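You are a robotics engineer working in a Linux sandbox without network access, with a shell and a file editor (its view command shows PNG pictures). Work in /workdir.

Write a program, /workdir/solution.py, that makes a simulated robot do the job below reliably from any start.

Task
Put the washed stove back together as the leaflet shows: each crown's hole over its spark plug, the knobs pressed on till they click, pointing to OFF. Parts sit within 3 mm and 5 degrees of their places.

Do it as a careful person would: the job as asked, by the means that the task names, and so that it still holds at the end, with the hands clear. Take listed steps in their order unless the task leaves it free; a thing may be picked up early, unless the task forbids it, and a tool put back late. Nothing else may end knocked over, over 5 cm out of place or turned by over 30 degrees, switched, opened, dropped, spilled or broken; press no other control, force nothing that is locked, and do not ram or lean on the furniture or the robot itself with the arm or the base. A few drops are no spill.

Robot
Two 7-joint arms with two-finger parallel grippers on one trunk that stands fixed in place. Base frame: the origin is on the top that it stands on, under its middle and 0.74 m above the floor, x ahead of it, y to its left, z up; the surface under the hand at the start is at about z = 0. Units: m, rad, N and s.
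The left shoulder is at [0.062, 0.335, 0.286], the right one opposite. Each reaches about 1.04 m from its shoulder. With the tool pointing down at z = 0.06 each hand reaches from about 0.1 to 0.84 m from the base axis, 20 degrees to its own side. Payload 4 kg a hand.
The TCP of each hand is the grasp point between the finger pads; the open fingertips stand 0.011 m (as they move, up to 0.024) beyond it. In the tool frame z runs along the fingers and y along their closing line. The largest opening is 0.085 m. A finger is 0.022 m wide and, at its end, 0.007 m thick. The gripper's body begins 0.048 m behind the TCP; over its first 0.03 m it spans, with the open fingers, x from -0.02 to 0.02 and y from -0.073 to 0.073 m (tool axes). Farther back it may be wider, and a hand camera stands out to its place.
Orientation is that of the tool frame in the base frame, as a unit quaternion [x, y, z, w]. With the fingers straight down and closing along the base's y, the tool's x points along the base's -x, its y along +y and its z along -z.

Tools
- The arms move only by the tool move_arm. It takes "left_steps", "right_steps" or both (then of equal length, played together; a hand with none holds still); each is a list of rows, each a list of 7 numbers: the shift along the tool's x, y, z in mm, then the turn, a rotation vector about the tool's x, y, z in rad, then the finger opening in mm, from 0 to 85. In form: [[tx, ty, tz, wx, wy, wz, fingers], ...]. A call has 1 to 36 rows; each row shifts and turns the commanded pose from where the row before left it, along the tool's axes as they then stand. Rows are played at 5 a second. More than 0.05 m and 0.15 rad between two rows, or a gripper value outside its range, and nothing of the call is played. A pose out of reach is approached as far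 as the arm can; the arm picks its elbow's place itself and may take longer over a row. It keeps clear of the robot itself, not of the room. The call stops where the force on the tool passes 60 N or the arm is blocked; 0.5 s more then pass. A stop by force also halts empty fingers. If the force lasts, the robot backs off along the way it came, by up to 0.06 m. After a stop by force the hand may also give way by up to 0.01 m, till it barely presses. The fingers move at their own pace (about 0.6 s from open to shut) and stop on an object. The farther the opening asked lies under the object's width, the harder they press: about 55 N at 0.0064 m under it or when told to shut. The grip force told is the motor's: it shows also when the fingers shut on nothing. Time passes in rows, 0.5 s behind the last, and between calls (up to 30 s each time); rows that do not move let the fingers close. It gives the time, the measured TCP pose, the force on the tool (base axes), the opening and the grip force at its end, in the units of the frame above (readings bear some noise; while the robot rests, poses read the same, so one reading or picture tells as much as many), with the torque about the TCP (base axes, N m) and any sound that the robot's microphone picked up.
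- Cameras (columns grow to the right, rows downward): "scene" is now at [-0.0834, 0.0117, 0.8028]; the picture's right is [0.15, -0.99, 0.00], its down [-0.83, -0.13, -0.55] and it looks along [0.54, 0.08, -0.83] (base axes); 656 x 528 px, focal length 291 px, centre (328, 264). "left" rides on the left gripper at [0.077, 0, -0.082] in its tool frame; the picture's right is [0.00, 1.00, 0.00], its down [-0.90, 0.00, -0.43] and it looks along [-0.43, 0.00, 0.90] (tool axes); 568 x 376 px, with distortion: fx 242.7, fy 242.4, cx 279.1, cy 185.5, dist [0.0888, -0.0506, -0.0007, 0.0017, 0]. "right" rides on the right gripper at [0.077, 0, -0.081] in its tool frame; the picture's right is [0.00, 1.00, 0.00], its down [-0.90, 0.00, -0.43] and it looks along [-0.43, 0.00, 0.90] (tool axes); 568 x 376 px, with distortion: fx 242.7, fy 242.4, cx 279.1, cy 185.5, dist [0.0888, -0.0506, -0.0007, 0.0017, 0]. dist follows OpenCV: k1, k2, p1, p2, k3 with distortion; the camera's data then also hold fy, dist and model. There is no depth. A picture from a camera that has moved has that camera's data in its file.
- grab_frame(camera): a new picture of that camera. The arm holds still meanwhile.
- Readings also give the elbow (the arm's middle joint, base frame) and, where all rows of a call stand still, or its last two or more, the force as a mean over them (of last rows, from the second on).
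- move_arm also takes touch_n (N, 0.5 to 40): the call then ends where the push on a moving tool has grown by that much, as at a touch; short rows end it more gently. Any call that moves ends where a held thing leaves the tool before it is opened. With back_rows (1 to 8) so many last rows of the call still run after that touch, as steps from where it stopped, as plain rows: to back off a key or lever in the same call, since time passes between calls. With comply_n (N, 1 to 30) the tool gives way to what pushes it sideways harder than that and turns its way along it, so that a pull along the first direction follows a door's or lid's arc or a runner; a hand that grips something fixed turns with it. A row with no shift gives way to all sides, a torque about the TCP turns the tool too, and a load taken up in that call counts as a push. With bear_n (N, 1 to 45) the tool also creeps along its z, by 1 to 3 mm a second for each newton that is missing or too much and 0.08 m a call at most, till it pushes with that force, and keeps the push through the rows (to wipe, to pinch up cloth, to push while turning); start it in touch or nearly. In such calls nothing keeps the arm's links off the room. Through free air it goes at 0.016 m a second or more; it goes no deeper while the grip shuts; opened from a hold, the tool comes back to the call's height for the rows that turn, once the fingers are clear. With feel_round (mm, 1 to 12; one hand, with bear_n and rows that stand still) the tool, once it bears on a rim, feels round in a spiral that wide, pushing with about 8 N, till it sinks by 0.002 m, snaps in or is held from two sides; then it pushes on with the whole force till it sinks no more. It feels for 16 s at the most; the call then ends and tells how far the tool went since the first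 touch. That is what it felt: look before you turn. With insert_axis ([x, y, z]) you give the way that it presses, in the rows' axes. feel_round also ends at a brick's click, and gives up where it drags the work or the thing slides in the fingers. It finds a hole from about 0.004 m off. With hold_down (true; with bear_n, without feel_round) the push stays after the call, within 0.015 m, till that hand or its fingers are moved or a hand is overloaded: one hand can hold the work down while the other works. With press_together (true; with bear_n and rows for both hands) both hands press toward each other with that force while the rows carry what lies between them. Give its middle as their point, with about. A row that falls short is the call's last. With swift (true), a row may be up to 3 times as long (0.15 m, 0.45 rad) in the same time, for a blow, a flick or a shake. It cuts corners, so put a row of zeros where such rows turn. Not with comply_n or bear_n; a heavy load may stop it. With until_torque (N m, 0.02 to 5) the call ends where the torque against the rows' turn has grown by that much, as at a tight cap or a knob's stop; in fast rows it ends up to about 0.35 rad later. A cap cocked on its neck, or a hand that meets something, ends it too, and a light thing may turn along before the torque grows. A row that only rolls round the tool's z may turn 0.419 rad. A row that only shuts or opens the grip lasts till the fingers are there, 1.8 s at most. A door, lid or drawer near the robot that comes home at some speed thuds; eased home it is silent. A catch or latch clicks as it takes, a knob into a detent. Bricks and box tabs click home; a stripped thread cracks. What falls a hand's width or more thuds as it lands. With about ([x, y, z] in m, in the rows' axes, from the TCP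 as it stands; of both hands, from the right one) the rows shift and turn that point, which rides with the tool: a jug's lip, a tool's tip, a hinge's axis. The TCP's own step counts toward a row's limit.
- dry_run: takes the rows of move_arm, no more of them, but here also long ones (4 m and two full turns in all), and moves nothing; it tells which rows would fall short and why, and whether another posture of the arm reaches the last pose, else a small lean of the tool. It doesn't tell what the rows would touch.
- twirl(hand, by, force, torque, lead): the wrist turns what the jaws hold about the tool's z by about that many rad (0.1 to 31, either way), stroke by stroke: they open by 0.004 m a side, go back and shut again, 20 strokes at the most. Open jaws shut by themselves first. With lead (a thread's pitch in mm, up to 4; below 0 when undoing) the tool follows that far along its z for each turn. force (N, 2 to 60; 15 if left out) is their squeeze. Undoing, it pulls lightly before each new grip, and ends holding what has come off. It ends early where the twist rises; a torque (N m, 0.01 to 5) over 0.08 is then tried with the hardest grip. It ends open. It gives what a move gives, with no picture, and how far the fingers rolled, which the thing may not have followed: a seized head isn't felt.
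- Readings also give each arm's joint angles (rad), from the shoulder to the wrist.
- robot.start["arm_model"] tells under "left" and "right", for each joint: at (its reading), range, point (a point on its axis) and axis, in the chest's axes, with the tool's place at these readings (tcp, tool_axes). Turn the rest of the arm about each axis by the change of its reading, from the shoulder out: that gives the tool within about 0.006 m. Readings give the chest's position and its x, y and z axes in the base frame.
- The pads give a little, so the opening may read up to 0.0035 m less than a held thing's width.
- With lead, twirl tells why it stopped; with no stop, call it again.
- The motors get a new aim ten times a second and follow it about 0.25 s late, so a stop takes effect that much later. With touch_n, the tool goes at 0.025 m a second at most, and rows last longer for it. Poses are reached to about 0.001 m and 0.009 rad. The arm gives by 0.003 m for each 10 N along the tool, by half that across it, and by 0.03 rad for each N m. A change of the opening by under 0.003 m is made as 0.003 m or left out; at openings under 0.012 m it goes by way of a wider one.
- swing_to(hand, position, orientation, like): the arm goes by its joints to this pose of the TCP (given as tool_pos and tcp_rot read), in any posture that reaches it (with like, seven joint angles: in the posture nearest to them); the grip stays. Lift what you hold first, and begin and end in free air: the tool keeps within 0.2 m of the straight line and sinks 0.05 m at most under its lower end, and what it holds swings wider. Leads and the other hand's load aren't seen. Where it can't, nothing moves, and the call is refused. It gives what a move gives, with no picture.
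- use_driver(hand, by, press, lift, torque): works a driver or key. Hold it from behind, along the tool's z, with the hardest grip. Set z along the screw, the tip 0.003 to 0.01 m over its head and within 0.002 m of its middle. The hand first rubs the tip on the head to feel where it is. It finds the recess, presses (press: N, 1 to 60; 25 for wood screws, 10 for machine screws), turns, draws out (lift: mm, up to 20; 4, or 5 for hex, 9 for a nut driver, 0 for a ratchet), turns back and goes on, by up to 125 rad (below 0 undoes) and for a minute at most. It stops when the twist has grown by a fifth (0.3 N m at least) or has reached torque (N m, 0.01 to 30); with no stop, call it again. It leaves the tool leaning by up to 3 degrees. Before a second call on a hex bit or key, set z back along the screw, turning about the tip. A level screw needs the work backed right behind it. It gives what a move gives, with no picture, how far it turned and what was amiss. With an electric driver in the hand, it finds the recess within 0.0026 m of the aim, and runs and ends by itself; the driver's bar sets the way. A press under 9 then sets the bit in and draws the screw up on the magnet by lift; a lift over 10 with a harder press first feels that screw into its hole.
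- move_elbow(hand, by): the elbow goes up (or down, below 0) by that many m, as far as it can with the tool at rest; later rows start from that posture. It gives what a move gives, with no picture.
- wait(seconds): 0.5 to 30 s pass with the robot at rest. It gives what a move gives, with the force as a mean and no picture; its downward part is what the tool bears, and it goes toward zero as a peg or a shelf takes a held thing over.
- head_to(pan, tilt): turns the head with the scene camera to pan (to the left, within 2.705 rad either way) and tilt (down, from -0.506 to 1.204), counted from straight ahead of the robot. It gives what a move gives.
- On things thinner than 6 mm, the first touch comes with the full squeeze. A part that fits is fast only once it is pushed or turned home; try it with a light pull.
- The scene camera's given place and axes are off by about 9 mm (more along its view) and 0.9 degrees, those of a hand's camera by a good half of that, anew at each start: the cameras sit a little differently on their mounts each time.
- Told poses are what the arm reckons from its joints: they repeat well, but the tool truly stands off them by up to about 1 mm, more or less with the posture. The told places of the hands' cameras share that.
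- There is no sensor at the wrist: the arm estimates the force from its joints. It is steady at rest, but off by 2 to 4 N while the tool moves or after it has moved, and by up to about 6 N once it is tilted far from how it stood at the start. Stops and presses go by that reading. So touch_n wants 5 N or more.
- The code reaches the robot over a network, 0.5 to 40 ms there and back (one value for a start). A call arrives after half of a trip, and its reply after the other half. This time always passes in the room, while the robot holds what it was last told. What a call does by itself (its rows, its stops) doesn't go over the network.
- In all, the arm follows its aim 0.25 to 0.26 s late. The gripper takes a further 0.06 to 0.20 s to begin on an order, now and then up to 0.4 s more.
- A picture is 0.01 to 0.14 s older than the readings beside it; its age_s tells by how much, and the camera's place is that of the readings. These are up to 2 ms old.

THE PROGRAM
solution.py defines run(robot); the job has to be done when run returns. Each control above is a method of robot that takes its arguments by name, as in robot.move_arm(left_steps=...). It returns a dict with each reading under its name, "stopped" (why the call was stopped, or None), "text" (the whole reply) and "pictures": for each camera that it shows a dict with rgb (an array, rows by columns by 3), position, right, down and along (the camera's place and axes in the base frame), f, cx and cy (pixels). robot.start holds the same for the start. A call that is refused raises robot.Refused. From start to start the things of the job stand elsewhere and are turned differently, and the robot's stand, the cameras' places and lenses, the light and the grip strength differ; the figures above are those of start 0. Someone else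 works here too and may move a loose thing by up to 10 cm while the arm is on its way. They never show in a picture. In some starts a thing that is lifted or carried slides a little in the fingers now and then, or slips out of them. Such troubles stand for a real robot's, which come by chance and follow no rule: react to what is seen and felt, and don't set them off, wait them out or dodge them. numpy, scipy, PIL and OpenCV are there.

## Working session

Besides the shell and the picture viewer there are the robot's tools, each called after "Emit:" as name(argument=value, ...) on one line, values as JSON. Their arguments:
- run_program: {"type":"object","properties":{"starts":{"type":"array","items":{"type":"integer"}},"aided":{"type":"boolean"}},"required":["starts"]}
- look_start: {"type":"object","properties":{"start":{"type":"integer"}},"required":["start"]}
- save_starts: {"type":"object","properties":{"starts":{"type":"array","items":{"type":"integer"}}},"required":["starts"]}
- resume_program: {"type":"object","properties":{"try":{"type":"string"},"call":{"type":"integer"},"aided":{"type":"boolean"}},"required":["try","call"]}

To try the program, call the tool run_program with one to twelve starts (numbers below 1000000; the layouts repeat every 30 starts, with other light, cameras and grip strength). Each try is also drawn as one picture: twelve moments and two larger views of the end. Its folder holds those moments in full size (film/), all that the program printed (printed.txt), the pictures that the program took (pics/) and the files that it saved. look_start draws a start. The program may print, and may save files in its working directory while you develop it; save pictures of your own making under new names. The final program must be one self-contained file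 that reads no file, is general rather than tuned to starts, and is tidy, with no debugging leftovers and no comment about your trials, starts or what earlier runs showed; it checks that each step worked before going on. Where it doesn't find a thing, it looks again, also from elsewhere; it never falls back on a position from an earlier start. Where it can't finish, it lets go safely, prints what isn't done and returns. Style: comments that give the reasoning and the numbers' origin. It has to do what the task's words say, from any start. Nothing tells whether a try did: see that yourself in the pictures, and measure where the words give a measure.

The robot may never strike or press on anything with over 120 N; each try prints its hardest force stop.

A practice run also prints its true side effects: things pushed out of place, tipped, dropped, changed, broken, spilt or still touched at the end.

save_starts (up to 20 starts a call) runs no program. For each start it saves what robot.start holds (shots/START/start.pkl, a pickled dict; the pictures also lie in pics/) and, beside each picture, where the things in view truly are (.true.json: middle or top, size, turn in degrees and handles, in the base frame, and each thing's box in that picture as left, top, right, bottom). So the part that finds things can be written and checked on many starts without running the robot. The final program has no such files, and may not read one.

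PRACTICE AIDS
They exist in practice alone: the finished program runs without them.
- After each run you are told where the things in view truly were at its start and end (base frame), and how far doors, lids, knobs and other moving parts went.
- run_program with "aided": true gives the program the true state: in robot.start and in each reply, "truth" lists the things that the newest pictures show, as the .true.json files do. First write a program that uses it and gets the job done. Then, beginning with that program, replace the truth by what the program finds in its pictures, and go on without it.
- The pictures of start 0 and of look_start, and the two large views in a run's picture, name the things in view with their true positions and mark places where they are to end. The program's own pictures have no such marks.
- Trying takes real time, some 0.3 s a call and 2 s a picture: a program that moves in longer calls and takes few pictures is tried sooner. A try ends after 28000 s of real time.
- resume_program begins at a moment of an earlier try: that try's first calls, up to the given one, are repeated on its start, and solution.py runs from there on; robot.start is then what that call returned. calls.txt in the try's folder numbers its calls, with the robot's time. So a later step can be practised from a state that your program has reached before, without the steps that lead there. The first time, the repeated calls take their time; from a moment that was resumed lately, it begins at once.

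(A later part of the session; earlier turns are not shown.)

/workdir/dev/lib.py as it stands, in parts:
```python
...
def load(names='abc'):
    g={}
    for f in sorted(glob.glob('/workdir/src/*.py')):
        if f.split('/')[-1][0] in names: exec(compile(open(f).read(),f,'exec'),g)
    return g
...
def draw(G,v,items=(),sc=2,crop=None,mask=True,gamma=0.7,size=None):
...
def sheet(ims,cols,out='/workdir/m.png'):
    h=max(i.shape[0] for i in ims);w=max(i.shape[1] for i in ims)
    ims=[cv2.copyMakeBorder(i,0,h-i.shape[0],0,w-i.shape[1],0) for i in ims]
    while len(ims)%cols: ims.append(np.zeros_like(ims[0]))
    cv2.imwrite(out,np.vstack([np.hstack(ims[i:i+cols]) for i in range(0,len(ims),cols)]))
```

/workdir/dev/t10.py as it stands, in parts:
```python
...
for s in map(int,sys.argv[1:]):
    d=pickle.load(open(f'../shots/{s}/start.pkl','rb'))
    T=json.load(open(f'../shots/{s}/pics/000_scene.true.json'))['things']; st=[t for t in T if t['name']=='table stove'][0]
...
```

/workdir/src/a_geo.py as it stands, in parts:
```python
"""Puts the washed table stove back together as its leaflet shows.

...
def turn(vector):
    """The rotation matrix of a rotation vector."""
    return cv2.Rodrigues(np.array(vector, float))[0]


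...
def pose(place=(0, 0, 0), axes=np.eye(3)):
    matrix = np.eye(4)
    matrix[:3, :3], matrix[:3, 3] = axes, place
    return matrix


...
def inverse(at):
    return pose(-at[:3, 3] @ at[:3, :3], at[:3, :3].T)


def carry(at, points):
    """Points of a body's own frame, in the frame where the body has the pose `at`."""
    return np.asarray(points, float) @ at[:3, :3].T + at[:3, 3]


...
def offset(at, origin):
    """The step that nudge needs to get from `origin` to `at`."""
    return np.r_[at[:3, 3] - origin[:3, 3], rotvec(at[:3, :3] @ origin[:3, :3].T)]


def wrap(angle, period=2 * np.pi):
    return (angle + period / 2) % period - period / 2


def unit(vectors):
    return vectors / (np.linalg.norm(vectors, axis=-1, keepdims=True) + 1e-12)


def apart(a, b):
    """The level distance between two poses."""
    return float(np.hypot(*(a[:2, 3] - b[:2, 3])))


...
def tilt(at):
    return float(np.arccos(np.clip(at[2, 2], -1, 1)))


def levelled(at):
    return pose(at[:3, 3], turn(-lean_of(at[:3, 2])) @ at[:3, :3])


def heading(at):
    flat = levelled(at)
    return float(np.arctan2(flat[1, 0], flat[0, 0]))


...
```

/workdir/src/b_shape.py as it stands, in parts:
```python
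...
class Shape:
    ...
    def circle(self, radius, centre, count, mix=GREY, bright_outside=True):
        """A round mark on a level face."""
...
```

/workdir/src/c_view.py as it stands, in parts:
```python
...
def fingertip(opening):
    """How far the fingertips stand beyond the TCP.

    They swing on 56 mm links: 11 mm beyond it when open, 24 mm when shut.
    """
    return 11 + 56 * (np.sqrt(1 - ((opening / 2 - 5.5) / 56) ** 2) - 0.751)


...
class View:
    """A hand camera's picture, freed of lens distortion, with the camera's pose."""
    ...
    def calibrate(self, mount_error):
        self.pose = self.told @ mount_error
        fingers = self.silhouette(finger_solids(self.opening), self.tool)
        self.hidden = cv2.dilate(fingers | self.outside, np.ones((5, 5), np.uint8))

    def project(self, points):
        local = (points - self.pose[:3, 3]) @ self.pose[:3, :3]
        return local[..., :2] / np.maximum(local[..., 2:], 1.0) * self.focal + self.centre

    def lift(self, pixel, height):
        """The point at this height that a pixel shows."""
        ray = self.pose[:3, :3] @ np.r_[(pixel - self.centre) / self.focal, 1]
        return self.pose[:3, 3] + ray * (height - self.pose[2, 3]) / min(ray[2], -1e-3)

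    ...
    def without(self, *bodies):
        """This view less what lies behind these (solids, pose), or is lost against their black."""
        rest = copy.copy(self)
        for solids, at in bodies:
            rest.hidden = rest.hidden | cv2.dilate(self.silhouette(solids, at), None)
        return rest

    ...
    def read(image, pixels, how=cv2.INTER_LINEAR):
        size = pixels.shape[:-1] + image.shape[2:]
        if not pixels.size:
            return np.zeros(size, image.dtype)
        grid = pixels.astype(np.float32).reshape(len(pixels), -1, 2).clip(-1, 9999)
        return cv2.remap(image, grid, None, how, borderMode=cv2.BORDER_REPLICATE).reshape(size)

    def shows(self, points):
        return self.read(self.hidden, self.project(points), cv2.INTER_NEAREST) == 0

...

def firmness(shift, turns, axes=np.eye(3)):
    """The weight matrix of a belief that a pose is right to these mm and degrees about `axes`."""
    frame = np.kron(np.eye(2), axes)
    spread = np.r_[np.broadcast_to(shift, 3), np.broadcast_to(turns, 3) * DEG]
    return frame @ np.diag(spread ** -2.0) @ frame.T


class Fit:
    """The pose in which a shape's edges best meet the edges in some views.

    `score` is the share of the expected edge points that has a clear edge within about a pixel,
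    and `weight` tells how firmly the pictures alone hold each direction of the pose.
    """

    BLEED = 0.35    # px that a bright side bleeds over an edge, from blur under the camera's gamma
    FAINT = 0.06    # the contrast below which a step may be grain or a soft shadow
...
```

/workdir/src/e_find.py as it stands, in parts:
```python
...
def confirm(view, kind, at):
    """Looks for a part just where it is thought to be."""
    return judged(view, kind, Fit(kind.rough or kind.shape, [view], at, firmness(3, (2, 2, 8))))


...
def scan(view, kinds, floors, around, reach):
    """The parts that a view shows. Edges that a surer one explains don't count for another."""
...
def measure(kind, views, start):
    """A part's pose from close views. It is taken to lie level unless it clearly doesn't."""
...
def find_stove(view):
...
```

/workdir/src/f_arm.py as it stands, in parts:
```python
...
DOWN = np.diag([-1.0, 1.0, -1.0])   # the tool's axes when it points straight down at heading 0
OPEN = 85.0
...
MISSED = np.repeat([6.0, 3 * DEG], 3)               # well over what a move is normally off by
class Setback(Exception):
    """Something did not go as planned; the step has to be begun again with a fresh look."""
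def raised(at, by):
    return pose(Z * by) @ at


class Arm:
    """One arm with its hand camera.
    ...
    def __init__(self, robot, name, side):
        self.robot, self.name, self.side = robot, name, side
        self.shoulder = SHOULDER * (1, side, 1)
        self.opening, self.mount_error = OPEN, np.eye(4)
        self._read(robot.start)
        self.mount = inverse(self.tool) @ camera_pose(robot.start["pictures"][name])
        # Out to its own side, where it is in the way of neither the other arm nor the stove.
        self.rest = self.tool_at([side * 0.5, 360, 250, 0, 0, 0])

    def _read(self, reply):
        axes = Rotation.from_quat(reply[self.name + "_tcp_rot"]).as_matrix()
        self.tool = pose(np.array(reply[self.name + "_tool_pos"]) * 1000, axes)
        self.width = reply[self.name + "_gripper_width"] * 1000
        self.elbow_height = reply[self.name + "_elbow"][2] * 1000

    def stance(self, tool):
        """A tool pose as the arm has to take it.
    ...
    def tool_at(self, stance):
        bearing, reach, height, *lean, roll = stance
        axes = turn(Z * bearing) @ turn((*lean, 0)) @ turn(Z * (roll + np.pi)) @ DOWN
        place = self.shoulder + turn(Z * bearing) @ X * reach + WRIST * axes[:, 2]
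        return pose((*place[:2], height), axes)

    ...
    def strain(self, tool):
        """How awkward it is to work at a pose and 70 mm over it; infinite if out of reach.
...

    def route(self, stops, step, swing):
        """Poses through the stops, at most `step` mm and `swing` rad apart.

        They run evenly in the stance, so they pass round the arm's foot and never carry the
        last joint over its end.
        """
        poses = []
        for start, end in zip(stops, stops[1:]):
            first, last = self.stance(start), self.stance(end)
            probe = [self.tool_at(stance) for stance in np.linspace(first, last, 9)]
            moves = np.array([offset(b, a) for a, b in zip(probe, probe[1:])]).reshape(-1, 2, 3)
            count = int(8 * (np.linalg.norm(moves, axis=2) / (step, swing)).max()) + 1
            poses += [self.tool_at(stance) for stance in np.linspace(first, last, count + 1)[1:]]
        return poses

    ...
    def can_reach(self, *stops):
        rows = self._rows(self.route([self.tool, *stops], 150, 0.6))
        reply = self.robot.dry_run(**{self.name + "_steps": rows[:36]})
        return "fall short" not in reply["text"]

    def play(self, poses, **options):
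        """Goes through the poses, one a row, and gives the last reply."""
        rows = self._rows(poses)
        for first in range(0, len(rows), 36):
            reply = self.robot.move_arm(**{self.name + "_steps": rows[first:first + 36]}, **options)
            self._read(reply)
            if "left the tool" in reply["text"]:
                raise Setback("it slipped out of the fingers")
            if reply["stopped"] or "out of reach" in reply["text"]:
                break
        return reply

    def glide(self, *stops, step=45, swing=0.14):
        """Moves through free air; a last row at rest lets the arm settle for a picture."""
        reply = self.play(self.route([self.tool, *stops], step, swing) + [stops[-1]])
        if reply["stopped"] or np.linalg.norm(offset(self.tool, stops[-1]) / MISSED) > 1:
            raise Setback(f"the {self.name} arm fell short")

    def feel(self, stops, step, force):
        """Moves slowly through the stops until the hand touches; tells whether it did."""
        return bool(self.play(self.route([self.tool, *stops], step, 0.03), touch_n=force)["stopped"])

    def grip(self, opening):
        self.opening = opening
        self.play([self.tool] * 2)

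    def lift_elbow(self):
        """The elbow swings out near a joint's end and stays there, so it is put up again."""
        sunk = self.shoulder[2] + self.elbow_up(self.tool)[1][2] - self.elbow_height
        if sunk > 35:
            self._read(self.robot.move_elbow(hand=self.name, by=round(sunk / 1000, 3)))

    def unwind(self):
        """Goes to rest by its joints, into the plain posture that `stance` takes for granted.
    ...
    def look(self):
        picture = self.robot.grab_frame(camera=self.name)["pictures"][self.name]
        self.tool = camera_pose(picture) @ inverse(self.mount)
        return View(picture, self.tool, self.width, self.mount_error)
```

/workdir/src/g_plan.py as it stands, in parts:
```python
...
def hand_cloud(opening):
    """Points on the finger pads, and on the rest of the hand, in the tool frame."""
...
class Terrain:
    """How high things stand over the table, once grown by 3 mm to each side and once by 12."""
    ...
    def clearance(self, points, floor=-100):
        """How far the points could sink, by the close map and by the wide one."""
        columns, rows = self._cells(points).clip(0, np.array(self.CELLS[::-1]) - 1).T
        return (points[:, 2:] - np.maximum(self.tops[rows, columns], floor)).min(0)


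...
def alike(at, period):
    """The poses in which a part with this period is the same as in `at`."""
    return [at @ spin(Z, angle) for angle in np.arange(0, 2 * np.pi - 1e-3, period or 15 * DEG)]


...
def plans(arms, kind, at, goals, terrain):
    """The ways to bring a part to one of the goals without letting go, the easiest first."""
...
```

View /workdir/m.png

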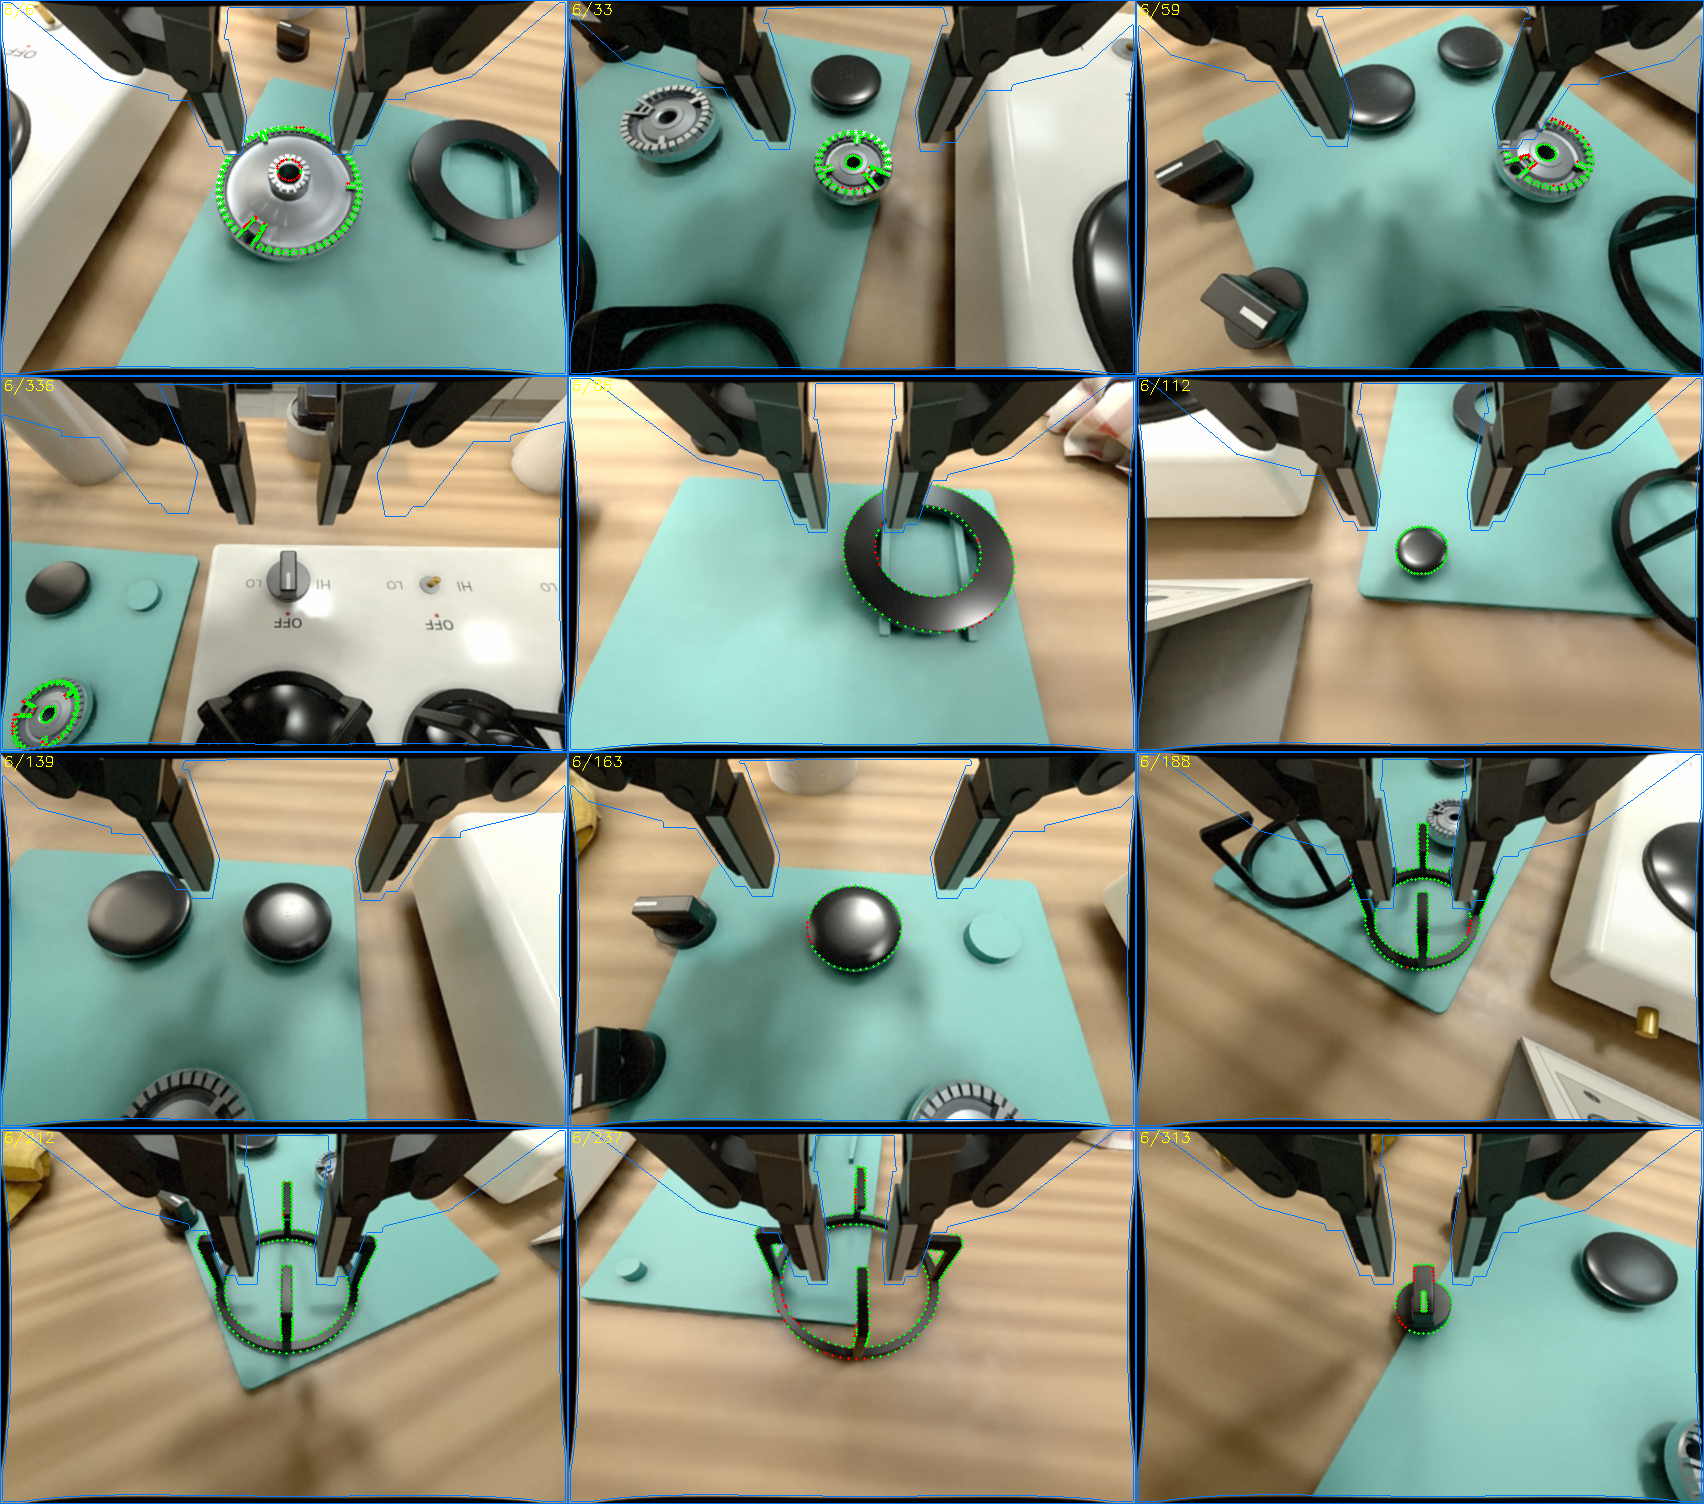

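```bash
cd /workdir; python3 - <<'E'
p='/workdir/src/c_view.py'; s=open(p).read()
a=s.index('def firmness'); b=s.index('class Fit')
s=s[:a]+'''def firmness(shift, turns, axes=np.eye(3), pivot=(0, 0, 0)):
    """The weight matrix of a belief that a pose is right to these mm and degrees.

    They count along and about `axes`, at the point that lies `pivot` from the pose's origin.
    """
    frame = np.kron(np.eye(2), axes.T)
    frame[:3, 3:] = axes.T @ np.cross(np.eye(3), pivot).T
    spread = np.r_[np.broadcast_to(shift, 3), np.broadcast_to(turns, 3) * DEG]
    return frame.T @ np.diag(spread ** -2.0) @ frame


'''+s[b:]
open(p,'w').write(s)
p='/workdir/src/f_arm.py'; s=open(p).read()
s=s.replace('''        self.opening, self.mount_error = OPEN, np.eye(4)
''','''        self.opening, self.mount_error, self.clicked = OPEN, np.eye(4), False
''')
s=s.replace('''            self._read(reply)
            if "left the tool"''','''            self._read(reply)
            self.clicked |= "snap" in reply["text"] or "click" in reply["text"]
            if "left the tool"''')
s=s.replace('''    def grip(self, opening):''','''    def press(self, force, **options):
        """Pushes straight down, however the hand leans."""
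        down = (-Z @ self.tool[:3, :3]).tolist()
        self.play([self.tool] * 10, bear_n=force, insert_axis=down, **options)

    def grip(self, opening):''')
s=s.replace('''    def route(self''','''    def aimed(self, point, distance, lean_out=0, lean_aside=0, roll=0):
        """The tool pose from which the camera looks at a point; angles in degrees."""
        bearing = np.arctan2(*(point - self.shoulder)[1::-1])
        tool = self.tool_at([bearing, 0, 0, lean_aside * DEG, lean_out * DEG, roll * DEG])
        return pose(point - carry(tool @ self.mount, Z * distance)) @ tool

    def route(self''')
open(p,'w').write(s)
E
cat > src/h_scene.py <<'E'
# ------------------------------------------------------------------------- what is known so far

Place = namedtuple("Place", "kind at")      # `at` is in the stove's frame


def leaflet_order():
    """The places to fill, step by step. Within a step, the order spares changes of arm."""
    def place(kind, size, angle=0.0, x=0.0):
        return Place(kind, pose((x, BURNERS[size].y, kind.seat), turn(Z * angle)))

    rightward, leftward = list(BURNERS), list(BURNERS)[::-1]
    return [*(place(CROWNS[size], size, BURNERS[size].plug_angle) for size in leftward),
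            place(RING, "large"),
            *(place(CAPS[size], size) for size in rightward),
            *(place(TRIVETS[size], size, 45 * DEG) for size in leftward),
            *(place(KNOB, size, x=STEM_X) for size in rightward)]


class Scene:
    """The stove, the places on it that are filled, and where the loose parts were last seen."""

    def __init__(self, stove):
        self.stove = stove
        self.empty, self.filled, self.loose = leaflet_order(), [], []

    def fill(self, place):
        self.empty = [other for other in self.empty if other is not place]
        self.filled.append(place)

    def forget(self, part):
        self.loose = [other for other in self.loose if other is not part]

    def known(self, kind):
        """The surest sightings of a kind, no more than there can be."""
        wanted = sum(place.kind is kind for place in self.empty)
        return sorted((s for s in self.loose if s.kind is kind), key=lambda s: -s.score)[:wanted]

    def fitted(self):
        return [(place.kind.shape.solids, self.stove @ place.at) for place in self.filled]

    def terrain(self, but=None):
        return Terrain([([STOVE_BODY, WALL, *LEAFLET, *STOVE.shape.solids], self.stove),
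                        *self.fitted(),
                        *((s.kind.shape.solids, s.pose) for s in self.loose if s is not but)])

    def beside_stove(self, view):
        return view.without(([STOVE_BODY, np.vstack(LEAFLET)], self.stove), *self.fitted())

    def on_stove(self, view):
        return view.without(*self.fitted())

    def around(self, view, at):
        """What of a view can show a part that lies at this pose."""
        return self.on_stove(view) if at[2, 3] > 45 else self.beside_stove(view)

    def update(self, view, also_on_stove=False):
        """Checks the parts that a view should show, and looks in it for those that are missing.

        A part that is still where it was keeps its name: one close view can't tell a small cap
        on its stand from a larger one lower down, but they don't agree between two views.
        """
        kept, seen = [], []
        for old in sorted(self.loose, key=lambda s: -s.score):
            rest = self.around(view, old.pose).without(*seen)
            if in_sight(self.around(view, old.pose), old):
                new = confirm(rest, old.kind, old.pose)
                if new.score < 0.5 or np.linalg.norm(offset(new.pose, old.pose)[:3]) > 8:
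                    continue
                old = new._replace(score=max(new.score, old.score))
            kept.append(old)
            seen.append((old.kind.shape.solids, old.pose))
        self.loose = kept
        missing = [kind for kind in KINDS if sum(place.kind is kind for place in self.empty)
                   > sum(s.score > 0.75 for s in self.known(kind))]
        eye = view.pose[:3, 3]
        middle = view.lift(view.centre, 0)[:2]
        self.loose += scan(self.beside_stove(view).without(*seen), missing, (4, 14), middle,
                           1.2 * eye[2] + 50)
        if also_on_stove:
            self.loose += scan(self.on_stove(view).without(*seen), missing,
                               PLATE_HEIGHT + np.array([2, 14, 27]), self.stove[:2, 3] - (30, 0), 260)

    def see_stove(self, view, *in_front):
        """Fits the stove anew, so that it shares this view's errors with what is in the hand."""
        rest = self.on_stove(view).without(*in_front)
        fit = Fit(STOVE.shape, [rest], self.stove, firmness((2, 2, 0.7), (0.2, 0.2, 0.6)))
        return fit


def in_sight(view, sighting):
    """Whether a view shows nearly all round a part, from near enough and steeply enough."""
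    kind, sight_line = sighting.kind, view.pose[:3, 3] - sighting.pose[:3, 3]
    outline = carry(sighting.pose, rim(kind.radius, kind.circles[0][1], 16))
    return (view.shows(outline).mean() > 0.7 and unit(sight_line)[2] > 0.45
            and np.linalg.norm(sight_line) < 480)


E
cat > src/i_job.py <<'E'
# -------------------------------------------------------------------------------------- the job

LOOK, HOVER = 75.0, 35.0    # heights over a grasp for the first close look, and for the last
HEADROOM = 15.0
ATTEMPTS = 8                # for each part


class Job:
    def __init__(self, robot):
        self.robot = robot
        self.arms = [Arm(robot, "left", 1), Arm(robot, "right", -1)]
        self.arm = self.arms[0]     # the one at work; the other is at rest
        self.scene = None
        self.lost_at = None         # where a part was last known to be, while it is missing

    # -- getting about

    def travel(self, target, load=None):
        """Moves to a pose: straight if the way is free, else up, over and down."""
        arm, terrain = self.arm, self.scene.terrain()
        points = np.vstack(hand_cloud(round(max(arm.width, arm.opening))))
        pace = {}
        if load is not None:
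            points, pace = np.vstack([points, load]), dict(step=25, swing=0.1)
        way = [arm.tool, *arm.route([arm.tool, target], 12, 0.1)]
        lacking = np.array([HEADROOM - terrain.clearance(carry(tool, points), RAIL_HEIGHT)[1]
                            for tool in way])
        stops = [target]
        if lacking.max() > 0:
            height = max(tool[2, 3] + max(lack, 0) for tool, lack in zip(way, lacking))
            stops = [raised(end, height - end[2, 3]) for end in (arm.tool, target)] + stops
        arm.glide(*stops, **pace)

    def use(self, arm):
        if arm is not self.arm:
            self.travel(self.arm.rest)
            self.arm = arm
        arm.lift_elbow()

    def is_free(self, arm, tool, terrain):
        points = carry(tool, np.vstack(hand_cloud(OPEN)))
        return arm.strain(tool) < np.inf and terrain.clearance(points)[1] > HEADROOM

    def look_at(self, point, distance=320):
        """A view of a point by the arm that gets it most easily; None if neither does."""
        terrain = self.scene.terrain()
        options = [(arm, arm.aimed(point, distance, lean_out, 0, roll)) for arm in self.arms
                   for lean_out in (0, -20) for roll in range(-90, 91, 30)]
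        options = [(arm.strain(tool) + 3 * tilt(tool @ pose(axes=DOWN)) + (arm is not self.arm)
                    + np.linalg.norm(point - arm.shoulder) / 100, arm, tool)
                   for arm, tool in options if self.is_free(arm, tool, terrain)]
        if not options:
            return None
        _, arm, tool = min(options, key=lambda option: option[0])
        self.use(arm)
        arm.opening = OPEN
        self.travel(tool)
        return arm.look()

    # -- getting to know the stove and the cameras

    def first_sight(self):
        """The stove's rough pose: from the first pictures, or else from high over the table."""
        views = [View(self.robot.start["pictures"][arm.name], arm.tool, arm.width, np.eye(4))
                 for arm in self.arms]
        for arm in self.arms:
            arm.unwind()
        for fit in filter(None, map(find_stove, views)):
            return fit.pose
        for arm, bearing in itertools.product(self.arms, (-0.6, 0.1, -1.1)):
            arm.glide(arm.tool_at([arm.side * bearing, 400, 340, 0, 0, 0]))
            fit = find_stove(arm.look())
            arm.glide(raised(arm.rest, 90))
            if fit:
                return fit.pose
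        raise Setback("the stove isn't to be seen")

    def calibrate_camera(self, arm):
        """Looks at the bare stove from several sides; the camera's mount is off by up to 15 mm."""
        self.use(arm)
        terrain, middle, sights = self.scene.terrain(), carry(self.scene.stove, (-45, 5, 0)), []
        for angles in ((0, 0, 70), (-22, 0, 35), (0, 18, 0), (0, -18, 0), (-22, 0, -35), (0, 0, -70)):
            tool = arm.aimed(middle, 260, *angles)
            if self.is_free(arm, tool, terrain):
                self.travel(tool)
                view = arm.look()
                fit = find_stove(view)
                if fit:
                    sights.append((view, fit))
        if len(sights) < 3:
            raise Setback(f"the {arm.name} camera saw the stove too seldom")
        arm.mount_error, self.scene.stove = calibrate(sights)

    def prepare(self):
        self.scene = Scene(levelled(self.first_sight()))
        for arm in self.arms:
            self.calibrate_camera(arm)
            for x in (60, -120):
                self.survey(carry(self.scene.stove, (x, arm.side * 380 + 15, -PLATE_HEIGHT)))

    # -- finding a part

    def survey(self, point):
        view = self.look_at(point)
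        if view:
            self.scene.update(view, also_on_stove=self.lost_at is not None)

    def locate(self, kind):
        """The loose part of a kind to take next. If none is known, the whole table is searched."""
        stove = self.scene.stove
        points = [] if self.lost_at is None else [self.lost_at]
        points += [arm.shoulder * (1, 1, 0) + turn(Z * arm.side * bearing * DEG) @ X * 150
                   for arm in self.arms for bearing in (110, 35, -40)]
        points += [carry(stove, (x, y, -PLATE_HEIGHT)) for x, y in
                   ((-230, 0), (-100, -370), (80, -370), (-20, -600), (-100, 400), (80, 400), (0, 620))]
        points += [carry(stove, (-40, y, 0)) for y in (100, -80)]
        for point in points:
            if self.scene.known(kind):
                break
            self.survey(point)
        known = self.scene.known(kind)
        if not known:
            raise Setback("it isn't to be seen")
        self.lost_at = None
        # Of the knobs, the one on the left comes first, while its arm has all stems to choose from.
        return max(known, key=lambda s: (s.pose[2, 3] > 45, s.pose[1, 3]))

    # -- taking it

    def choose(self, part, arms):
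        """The plans for a part. If it is hard to bring it straight to its place, it may be put
        down between the stems and taken anew, in another grip or by the other arm."""
        scene, kind = self.scene, part.kind
        terrain = scene.terrain(but=part)
        goals = [Goal(at, place, 0) for place in scene.empty if place.kind is kind
                 for at in alike(scene.stove @ place.at, kind.period)]
        found = plans(arms, kind, part.pose, goals, terrain)
        if not found or (found[0].cost > 9 and part.pose[2, 3] < 45):
            stopovers = []
            for y in (66, -60):
                spot = scene.stove @ pose((-118, y, 0)) @ pose(axes=goals[0].place.at[:3, :3])
                onward = plans(self.arms, kind, spot, goals, terrain)
                stopovers += [Goal(at, None, 5 + plan.cost + np.linalg.norm(offset(at, spot)[3:]))
                              for plan in onward[:1] for at in alike(spot, 0)]
            found += plans(arms, kind, part.pose, stopovers, terrain) if stopovers else []
        if not found:
            raise Setback("no grip reaches it")
        return sorted(found, key=lambda plan: plan.cost)

    def feasible(self, options):
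        """The first of the plans that the arm itself finds within reach."""
        for plan in options[:4] + options[4::5][:8]:
            take, give = plan.start @ plan.hold.tool, plan.goal.pose @ plan.hold.tool
            top = give[2, 3] + 70
            if self.arm.can_reach(raised(take, HOVER), take, raised(take, top - take[2, 3]),
                                  raised(give, 70), give):
                return plan
        return options[0]

    def pick_up(self, kind):
        """Takes a part. It is looked at twice on the way down, since it may have been moved."""
        scene, part = self.scene, self.locate(kind)
        self.lost_at = part.pose[:3, 3]
        plan = self.choose(part, self.arms)[0]
        self.use(plan.arm)
        arm = self.arm
        arm.opening = OPEN
        self.travel(raised(plan.start @ plan.hold.tool, LOOK))
        views = [arm.look()]
        part = self.find_again(views[0], part)
        part = part._replace(pose=measure(kind, [scene.around(views[0], part.pose)], part.pose).pose)
        scene.loose = [part if s.view is part.view and apart(s.pose, part.pose) < 10 else s
                       for s in scene.loose]
        plan = self.feasible(self.choose(part, [arm]))
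        arm.opening = plan.hold.width + SPARE
        self.travel(raised(plan.start @ plan.hold.tool, HOVER))
        views.append(arm.look())
        if confirm(scene.around(views[1], part.pose), kind, part.pose).score < 0.4:
            scene.update(views[1])
            raise Setback("it isn't where it was")
        fit = measure(kind, [scene.around(view, part.pose) for view in views], plan.start)
        if fit.score < 0.5 or np.linalg.norm(offset(fit.pose, plan.start) / MISSED) > 1.5:
            scene.update(views[1])
            raise Setback("the two looks at it disagree")
        take = fit.pose @ plan.hold.tool
        if arm.feel([raised(take, HOVER - 5), take], 5, 10):
            if arm.tool[2, 3] > take[2, 3] + 4:
                raise Setback("the fingers met something on the way down")
            arm.glide(raised(arm.tool, fingertip(plan.hold.width) - fingertip(arm.opening) + 1))
        arm.grip(0)
        if abs(arm.width - plan.hold.width) > 3:
            arm.grip(plan.hold.width + SPARE)
            raise Setback("the fingers didn't close on it rightly")
        scene.forget(part)
        self.lost_at = None
        return plan._replace(start=fit.pose)

    def find_again(self, view, part):
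        self.scene.update(view, also_on_stove=part.pose[2, 3] > 45)
        for sighting in self.scene.loose:
            if sighting.kind is part.kind and sighting.view.told is view.told \
                    and apart(sighting.pose, part.pose) < 30:
                return sighting
        self.scene.forget(part)
        raise Setback("it isn't where it was")

    # -- putting it in its place

    def in_hand(self, view, kind, held):
        """The held part's pose in the tool frame. It can only have slid along the pads."""
        expected = view.tool @ held
        pads = carry(view.tool, Z * 17) - expected[:3, 3]
        belief = firmness((3, 0.7, 3), (1.5, 5, 1.5), view.tool[:3, :3], pads)
        fit = Fit(kind.shape, [view], expected, belief, reaches=(4, 3, 2, 2) if kind.rough else
                  (8, 6, 4, 3, 2, 2))
        return fit

    def set_down(self, kind, plan):
        """Lowers the held part onto its goal until it touches, and lets go if it sits there."""
        arm, scene, goal = self.arm, self.scene, plan.goal
        held, on_stove = inverse(plan.hold.tool), inverse(scene.stove) @ goal.pose
        self.travel(raised(goal.pose, kind.hover) @ plan.hold.tool,
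                    carry(held, np.vstack(kind.shape.solids)))
        for _ in range(6):
            view = arm.look()
            if arm.width < plan.hold.width / 2:
                raise Setback("it slipped out of the fingers")
            at = self.in_hand(view, kind, held).pose
            held = inverse(view.tool) @ at
            target = scene.see_stove(view, (kind.shape.solids, at)).pose @ on_stove
            above = raised(target, kind.hover) @ inverse(held)
            if np.linalg.norm(offset(above, arm.tool) / MISSED) < 1:
                arm.clicked = False
                arm.feel([above, raised(above, -kind.hover - 8)], 2, 8)
                if (arm.tool @ held)[2, 3] - target[2, 3] < (4 if kind is KNOB else 2.5):
                    break
            arm.glide(above, step=10)
        else:
            raise Setback("it doesn't go into its place")
        if kind is KNOB and goal.place:
            for force in (30, 45):
                if not arm.clicked:
                    arm.press(force)
        at = arm.tool @ held
        arm.grip(plan.hold.width + SPARE)
        arm.glide(raised(arm.tool, 50), step=20)
        return at

    def install(self, kind):
        for _ in range(ATTEMPTS):
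            plan = None
            try:
                plan = self.pick_up(kind)
                at = self.set_down(kind, plan)
                view = self.arm.look()
                if plan.goal.place:
                    self.scene.fill(plan.goal.place)
                    return True
                self.scene.loose.append(Sighting(kind, at, 1.0, view))
            except Setback as setback:
                print(f"{kind.name}: {setback}")
                self.withdraw(kind, plan)
        return False

    def withdraw(self, kind, plan):
        """Gets the hand empty and clear after a setback."""
        arm = self.arm
        if plan and arm.opening == 0:
            self.lost_at = arm.tool[:3, 3] * (1, 1, 0)
            if arm.width > plan.hold.width / 2:
                back = plan.start @ plan.hold.tool
                self.travel(raised(back, 30), carry(inverse(plan.hold.tool), np.vstack(kind.shape.solids)))
                arm.feel([raised(back, -8)], 2, 8)
                arm.grip(plan.hold.width + SPARE)
                self.lost_at = plan.start[:3, 3]
        try:
            arm.glide(raised(arm.tool, 50), step=20)
        except Setback:
            arm.unwind()

    def run(self):
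        self.prepare()
        while self.scene.empty:
            if not self.install(self.scene.empty[0].kind):
                break
        self.travel(self.arm.rest)
        print("not done:", [place.kind.name for place in self.scene.empty])


def run(robot):
    Job(robot).run()
E
cat > dev/harness.py <<'E'


# ======================= DEV HARNESS =======================
import pickle as _pk, sys as _sys, time as _time, traceback as _tb
np.set_printoptions(suppress=True, linewidth=200, precision=1)
_LOG = []
_REC = []
def dbg(*a):
    _LOG.append(' '.join(str(x) for x in a))
def _p6(at):
    return f"[{at[0,3]:.1f} {at[1,3]:.1f} {at[2,3]:.1f} h{heading(at)/DEG:.1f} t{tilt(at)/DEG:.1f}]"
def _o6(a, b):
    o = offset(a, b); return f"({o[0]:.1f} {o[1]:.1f} {o[2]:.1f} | {o[3]/DEG:.1f} {o[4]/DEG:.1f} {o[5]/DEG:.1f})"
class _Spy:
    def __init__(s, robot):
        s.r = robot; s.start = robot.start; s.Refused = robot.Refused; s.n = 0; s.truth = robot.start.get('truth') or []; s.t = 0
        _REC.append(('start', {}, {k: v for k, v in robot.start.items()}))
    def __getattr__(s, name):
        def call(**k):
            s.n += 1
            try: r = getattr(s.r, name)(**k)
            except s.Refused as e:
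                dbg(f'#{s.n} {name} REFUSED {e}'); _REC.append((name, k, str(e))); raise
            slim = {kk: v for kk, v in r.items() if kk != 'pictures'}
            slim['pictures'] = {c: {a: b for a, b in p.items() if a != 'rgb'} for c, p in (r.get('pictures') or {}).items()}
            _REC.append((name, k, slim))
            s.t = r.get('t', s.t)
            if name == 'grab_frame':
                s.truth = r.get('truth') or []; dbg(f'#{s.n} pic {k["camera"]}')
            elif name == 'dry_run':
                if 'fall short' in r['text']: dbg(f'#{s.n} dry', r['text'][:260])
            else:
                h = k.get('hand') or ('left' if 'left_steps' in k else 'right')
                extra = [l[:150] for l in r['text'].split('\n') if not l.startswith(('t:', 'left_', 'right_', 'chest', 'head'))]
                opt = {a: b for a, b in k.items() if a in ('touch_n', 'bear_n', 'feel_round', 'by')}
                dbg(f"#{s.n} {name[:9]} {h[0]} t{r['t']} n{len(k.get(h+'_steps', []))}", opt or '', np.array(r[h+'_tool_pos'])*1000, 'F', r[h+'_contact_force'], 'w', round(r[h+'_gripper_width']*1000, 1), 'q', np.degrees(r[h+'_joint angles']).round().astype(int).tolist(), extra or '')
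            return r
        return call
def _tr(kind, at=None):
    T = [t for t in _SPY.truth if t['name'].replace('stove ', '') == kind.name or (kind is STOVE and t['name'] == 'table stove')]
    if not T: return ''
    if at is not None: T.sort(key=lambda t: np.hypot(*(np.array(t['centre'][:2])*1000-at[:2, 3])))
    t = T[0]; yaw = t['yaw'] + (90 if kind in (KNOB, STOVE) else 45 if 'trivet' in kind.name else 0)
    if at is None: return f"TRUE {np.array(t['centre'])*1000} h{yaw} t{t['tilt']}"
    mid = carry(at, (-31.1, 12.7, -19.7) if kind is STOVE else Z*kind.height/2)
    return f"ERR {mid-np.array(t['centre'])*1000} dh {wrap(heading(at)-yaw*DEG, kind.period or 1e-9)/DEG:.1f} tilt {tilt(at)/DEG:.1f}/{t['tilt']}"
def _wrap(owner, name, after):
    f = owner[name] if isinstance(owner, dict) else getattr(owner, name)
    def g(*a, **k):
        r = f(*a, **k)
        try: after(r, *a, **k)
        except Exception: dbg('LOGERR', _tb.format_exc()[-300:])
        return r
    if isinstance(owner, dict): owner[name] = g
    else: setattr(owner, name, g)
_wrap(globals(), 'calibrate', lambda r, sights: dbg('  CALIB n', len(sights), [round(f.score, 2) for _, f in sights], _o6(r[0], np.eye(4)), _p6(r[1]), _tr(STOVE, r[1]), [_o6(v.told@r[0]@inverse(v.pose)@f.pose, r[1]) for v, f in sights]))
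_wrap(globals(), 'measure', lambda r, kind, views, start: dbg('  MEASURE', kind.name, len(views), _p6(r.pose), f's{r.score:.2f} n{r.count}', _tr(kind, r.pose)))
_wrap(Scene, 'update', lambda r, s, view, **k: dbg('  LOOSE', '; '.join(f"{'*' if x.view.told is view.told else ''}{x.kind.name} {x.pose[:3,3].round().astype(int).tolist()} {x.score:.2f}" for x in s.loose)))
_wrap(Scene, 'see_stove', lambda r, s, view, *a: dbg('  STOVE', _o6(r.pose, s.stove), f's{r.score:.2f} n{r.count}'))
_wrap(Job, 'in_hand', lambda r, s, view, kind, held: dbg('  INHAND', kind.name, _o6(inverse(view.tool)@r.pose, held), f's{r.score:.2f} n{r.count}', _tr(kind, r.pose)))
_pl = lambda p: f"c{p.cost:.1f} {p.arm.name} pitch {p.hold.pitch} w{p.hold.width} roll {p.arm.stance(p.start@p.hold.tool)[5]/DEG:.0f}->{p.arm.stance(p.goal.pose@p.hold.tool)[5]/DEG:.0f} goal {_p6(p.goal.pose)} {'' if p.goal.place else 'STOPOVER'}"
_wrap(Job, 'choose', lambda r, s, part, arms: dbg('  PLAN', part.kind.name, len(r), _pl(r[0])))
_wrap(Job, 'feasible', lambda r, s, o: r is o[0] or dbg('  OTHER PLAN', _pl(r)))
_wrap(Job, 'set_down', lambda r, s, kind, plan: dbg('  SET', kind.name, _o6(r, plan.goal.pose), 'click', s.arm.clicked))
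def _filled(r, s, place): dbg('  FILLED', place.kind.name, _tr(place.kind, s.stove@place.at))
_wrap(Scene, 'fill', _filled)
_install = Job.install
def _inst(s, kind):
    dbg('=====', kind.name, f't{_SPY.t}'); return _install(s, kind)
Job.install = _inst
_print = print
def print(*a): dbg('!!', *a); _print(*a)
_run = run
def run(robot):
    global _SPY
    _SPY = _Spy(robot)
    try: _run(_SPY)
    except Exception: dbg(_tb.format_exc()); _print(_tb.format_exc()[-600:])
    finally:
        if not hasattr(robot, 'offline'):
            open('log.txt', 'w').write('\n'.join(_LOG)+'\n'); _pk.dump(_REC, open('rec.pkl', 'wb'))
E
cat > dev/build.sh <<'E'
#!/bin/sh
cd /workdir; cat src/*.py > solution.py
[ "$1" = clean ] || cat dev/harness.py >> solution.py
python3 -m py_compile solution.py && wc -l solution.py
E
chmod +x dev/build.sh; dev/build.sh
cat > dev/t12.py <<'E'
# planner over all layouts from truth
from lib import *
G=load('abcdefghi'); globals().update({k:v for k,v in G.items() if not k.startswith('__')})
class Rb: pass
for s in map(int,sys.argv[1:]):
    rb=Rb(); rb.start=pickle.load(open(f'../shots/{s}/start.pkl','rb'))
    T={}
    for c in('scene','left','right'):
        for t in json.load(open(f'../shots/{s}/pics/000_{c}.true.json'))['things']: T[t['name'],tuple(t['centre'])]=t
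    T=list(T.values()); st=[t for t in T if t['name']=='table stove'][0]
    job=Job(rb); job.scene=sc=Scene(pose(np.r_[st['centre'][:2],0.0647]*1000,turn(Z*(st['yaw']+90)*DEG))@pose((31.1,-12.7,0)))
    for t in T:
        for k in KINDS:
            if k.name==t['name'].replace('stove ',''):
                sc.loose.append(Sighting(k,pose(np.array(t['centre'])*1000-Z*k.height/2,turn(Z*DEG*(t['yaw']+(90 if k is KNOB else 45 if 'trivet' in k.name else 0)))),1,None))
    terr=sc.terrain(); mid=carry(sc.stove,(-45,5,0))
    out=[str([sum(job.is_free(a,a.aimed(mid,260,*an),terr) for an in ((0, 0, 70), (-22, 0, 35), (0, 18, 0), (0, -18, 0), (-22, 0, -35), (0, 0, -70))) for a in job.arms])]; t0=time.time()
    while sc.empty:
        k=sc.empty[0].kind
        if not sc.known(k): out.append('unseen'); break
        part=job.locate(k)
        try: p=job.choose(part,job.arms)[0]
        except Setback as e: out.append(f'{k.name} FAIL {part.pose[:3,3]}'); sc.fill(sc.empty[0]); sc.forget(part); continue
        out.append(f"{k.name[0]}{k.name.split()[-1][:2]}:{p.arm.name[0]}{p.hold.pitch or ''}/{p.cost:.0f}"+('' if p.goal.place else '>')+('e' if p.hold.width==34 else ''))
        sc.forget(part)
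        if p.goal.place: sc.fill(p.goal.place)
        else: sc.loose.append(Sighting(k,p.goal.pose,1,None))
    print(s,*out,f'{time.time()-t0:.0f}s')
E
cd dev; python3 t12.py $(seq 0 14) & python3 t12.py $(seq 15 29); wait
```

```text
1474 solution.py
0 [np.int64(6), np.int64(6)] mcr:r/0 scr:l/2 lcr:l/0 rri:l/0 cca:l/1 sca:l/0 mca:l/0 mtr:r/0 str:r/0 ltr:l/0 kkn:r8/4 kkn:l16/6 kkn:r/1 2s
1 [np.int64(6), np.int64(6)] mcr:r/1 scr:r-16/4 lcr:l/0 rri:l/0 cca:l-8/1 sca:l/0 mca:l/0 mtr:r/0 str:r/0 ltr:l/0 kkn:r8/5 kkn:l/2 kkn:r/2 2s
2 [np.int64(6), np.int64(6)] mcr:r/1 scr:l/1 lcr:l/0 rri:l/0 cca:l-8/1 sca:l/0 mca:l/0 mtr:r/0 str:r/0 ltr:l/0 kkn:l/2 kkn:r/1 unseen 2s
3 [np.int64(6), np.int64(6)] mcr:r/1 scr:l-8/1 lcr:l/0 rri:l/0 cca:l-8/2 sca:l/0 mca:l/0 mtr:r/0 str:l/0 ltr:l/0 kkn:r8/4 kkn:r/0 kkn:l8/4e 2s
4 [np.int64(6), np.int64(6)] mcr:r/1 scr:l/1 lcr:l/0 rri:l/0 cca:l8/0 sca:l/0 mca:l/0 mtr:r/0 str:r/0 ltr:l/0 kkn:r8/3 kkn:r/1 kkn:r/2 2s
5 [np.int64(6), np.int64(6)] mcr:r/1 scr:r/1 lcr:l/0 rri:l/0 cca:l-8/2 sca:l/0 mca:l8/0 mtr:r/0 str:r/0 ltr:l/0 kkn:l-16/5 kkn:r-8/2 kkn:r/2 2s
6 [np.int64(6), np.int64(6)] mcr:r/1 scr:l/1 lcr:l/0 rri:l/0 cca:l/0 sca:l/0 mca:l/0 mtr:r/0 str:r/0 ltr:l/0 kkn:r8/4e kkn:l8/5 kkn:r/1 2s
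7 [np.int64(6), np.int64(6)] mcr:r/0 scr:r/0 lcr:l-8/1 rri:l/0 cca:l/0 sca:l/0 mca:l/0 mtr:r/0 str:r/0 ltr:l/0 kkn:r8/4 kkn:l8/3 kkn:r/2e 2s
8 [np.int64(6), np.int64(6)] mcr:r/1 scr:r/1 lcr:l/0 rri:l/0 cca:l/0 sca:l/0 mca:l/0 mtr:r/0 str:r/0 ltr:l/0 kkn:r8/5 kkn:l8/5e kkn:r/1 2s
9 [np.int64(6), np.int64(6)] mcr:r/1 scr:l/1 lcr:l/0 rri:l/0 cca:l/1 sca:l/0 mca:l/0 mtr:r/0 str:r/0 ltr:l/0 kkn:l-16/5 kkn:r-8/5e kkn:r/1 2s
10 [np.int64(6), np.int64(6)] mcr:l/1 scr:l/0 lcr:l-8/1 rri:l/0 cca:l-8/1 sca:l/0 mca:l/0 mtr:r/0 str:r/0 ltr:l/0 kkn:l/2 kkn:r/1 unseen 2s
11 [np.int64(6), np.int64(6)] mcr:r/1 scr:r/1 lcr:l/0 rri:l/0 cca:l-8/1 sca:l/0 mca:l/0 mtr:r/0 str:r/0 ltr:l/0 kkn:l-16/5 kkn:r/2 kkn:l16/8 2s
12 [np.int64(6), np.int64(6)] mcr:l/1 scr:l/1 lcr:l/0 rri:l/0 cca:l/0 sca:l/0 mca:l/0 mtr:r/0 str:r/0 ltr:l/0 kkn:l-8/2 kkn:l/2 kkn:r/2e 2s
13 [np.int64(6), np.int64(6)] mcr:r/1 scr:r8/2 lcr:l/1 rri:l/0 cca:l/1 sca:l/0 mca:l/0 mtr:r/0 str:r/0 ltr:l/0 kkn:r16/7e kkn:r/0 kkn:r-16/5 2s
14 [np.int64(6), np.int64(6)] mcr:r/1 scr:l/1 lcr:l/0 rri:l/0 cca:l/0 sca:l/0 mca:l/0 mtr:r/0 str:r/0 ltr:l/0 kkn:r16/7 kkn:r/0 kkn:l-8/5 2s
15 [np.int64(6), np.int64(6)] mcr:r/0 scr:r/1 lcr:l/0 rri:l/0 cca:l/0 sca:l/0 mca:l/0 mtr:r/0 str:r/0 ltr:l/0 kkn:r8/4 kkn:r-16/5 kkn:r/1 2s
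16 [np.int64(6), np.int64(6)] mcr:r/1 scr:l/2 lcr:l/0 rri:l/0 cca:l-8/1 sca:l/0 mca:l/0 mtr:r/0 str:r/0 ltr:l/0 kkn:r16/7e kkn:l/0 kkn:r-8/3e 2s
17 [np.int64(6), np.int64(6)] mcr:l/1 scr:l/3 lcr:l-8/1 rri:l/0 cca:l/0 sca:l/0 mca:l/0 mtr:r/0 str:r/0 ltr:l/0 kkn:r16/8 kkn:l/2 kkn:l8/3e 2s
18 [np.int64(6), np.int64(6)] mcr:r/0 scr:r/2 lcr:l-8/1 rri:l/0 cca:l/1 sca:l/0 mca:l/0 mtr:r/0 str:l/0 ltr:l/0 kkn:r16/7e kkn:r-8/2 kkn:l/3 2s
19 [np.int64(6), np.int64(6)] mcr:l/1 scr:l/1 lcr:l-8/1 rri:l/0 cca:l/0 sca:l/0 mca:l/0 mtr:r/0 str:l/0 ltr:l/0 kkn:l-24/9> kkn:l/1 kkn:r/1 kkn:l8/8> kkn:r/1 3s
20 [np.int64(6), np.int64(6)] mcr:l/1 scr:r/0 lcr:l/0 rri:l/0 cca:l-8/1 sca:r/0 mca:l/0 mtr:r/0 str:r/0 ltr:l/0 kkn:l/1 kkn:l/3 unseen 2s
21 [np.int64(6), np.int64(6)] mcr:r/1 scr:l/1 lcr:l/0 rri:l/0 cca:l/0 sca:l/0 mca:l/0 mtr:r/0 str:r/0 ltr:l/0 kkn:l-16/5 kkn:l8/3 kkn:r-8/2 2s
22 [np.int64(6), np.int64(6)] mcr:l/1 scr:l/0 lcr:l-16/2 rri:l-8/1 cca:l/1 sca:l/0 mca:l/0 mtr:r/0 str:l/0 ltr:l/0 kkn:r8/4e kkn:l16/8 unseen 2s
23 [np.int64(6), np.int64(6)] mcr:r/1 scr:r/2 lcr:l/0 rri:l/0 cca:l-16/2 sca:l/0 mca:l/0 mtr:r/0 str:r/0 ltr:l/0 kkn:r/2 kkn:l8/3 unseen 2s
24 [np.int64(6), np.int64(6)] mcr:l/1 scr:r/0 lcr:l-8/1 rri:l/0 cca:l-8/1 sca:l/0 mca:l/0 mtr:r/0 str:l/0 ltr:l/0 kkn:r16/7 kkn:r-8/3 kkn:l-16/7 2s
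25 [np.int64(6), np.int64(6)] mcr:r/0 scr:l-8/2 lcr:l/0 rri:l/0 cca:l8/0 sca:l/0 mca:l/0 mtr:r/0 str:r/0 ltr:l/0 kkn:r16/7e kkn:r/1 kkn:l8/4e 2s
26 [np.int64(6), np.int64(6)] mcr:r/1 scr:l-8/3 lcr:l/0 rri:l/0 cca:l/0 sca:l/0 mca:l/0 mtr:r/0 str:r/0 ltr:l/0 kkn:r16/11>e kkn:r/0 kkn:r/2 kkn:r-16/6 2s
27 [np.int64(6), np.int64(6)] mcr:l/1 scr:l/1 lcr:l-8/1 rri:l/0 cca:l8/1 sca:l/0 mca:l/0 mtr:r/0 str:r/0 ltr:l/0 kkn:r16/6 kkn:l/3e kkn:r-8/2 2s
28 [np.int64(6), np.int64(6)] mcr:r/0 scr:l/1 lcr:l/0 rri:l/0 cca:l-8/1 sca:l/0 mca:l/0 mtr:r/0 str:l/0 ltr:l/0 kkn:r16/8 kkn:l/3 kkn:r-8/3 2s
29 [np.int64(6), np.int64(6)] mcr:r/1 scr:r/1 lcr:l/0 rri:l/0 cca:l-8/1 sca:l/0 mca:l8/0 mtr:r/0 str:r/0 ltr:l/0 kkn:r8/3 kkn:r-16/6 kkn:r/2 2s
```

```bash
cd /workdir/dev; cat > t13.py <<'E'
from lib import *
G=load('abcde'); globals().update({k:v for k,v in G.items() if not k.startswith('__')})
ims=[]
for n,h in((336,'right'),(333,'right'),(132,'left'),(26,'left')):
    v=old(G,6,n,h,30); im=draw(G,v,[],sc=1.5,mask=False)[::-1,::-1].copy()
    for c,r in(((0,0),45),((60,330),46),((60,-330),46)):
        for z in(0,60,120):
            for u in v.project(rim(r,z,40)+(*c,0)): cv2.circle(im,tuple((u*1.5).round().astype(int).tolist()),1,(0,0,255),-1)
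    ims.append(im[::-1,::-1])
sheet(ims,2)
E
python3 t13.py
```

```text
(no output)
```

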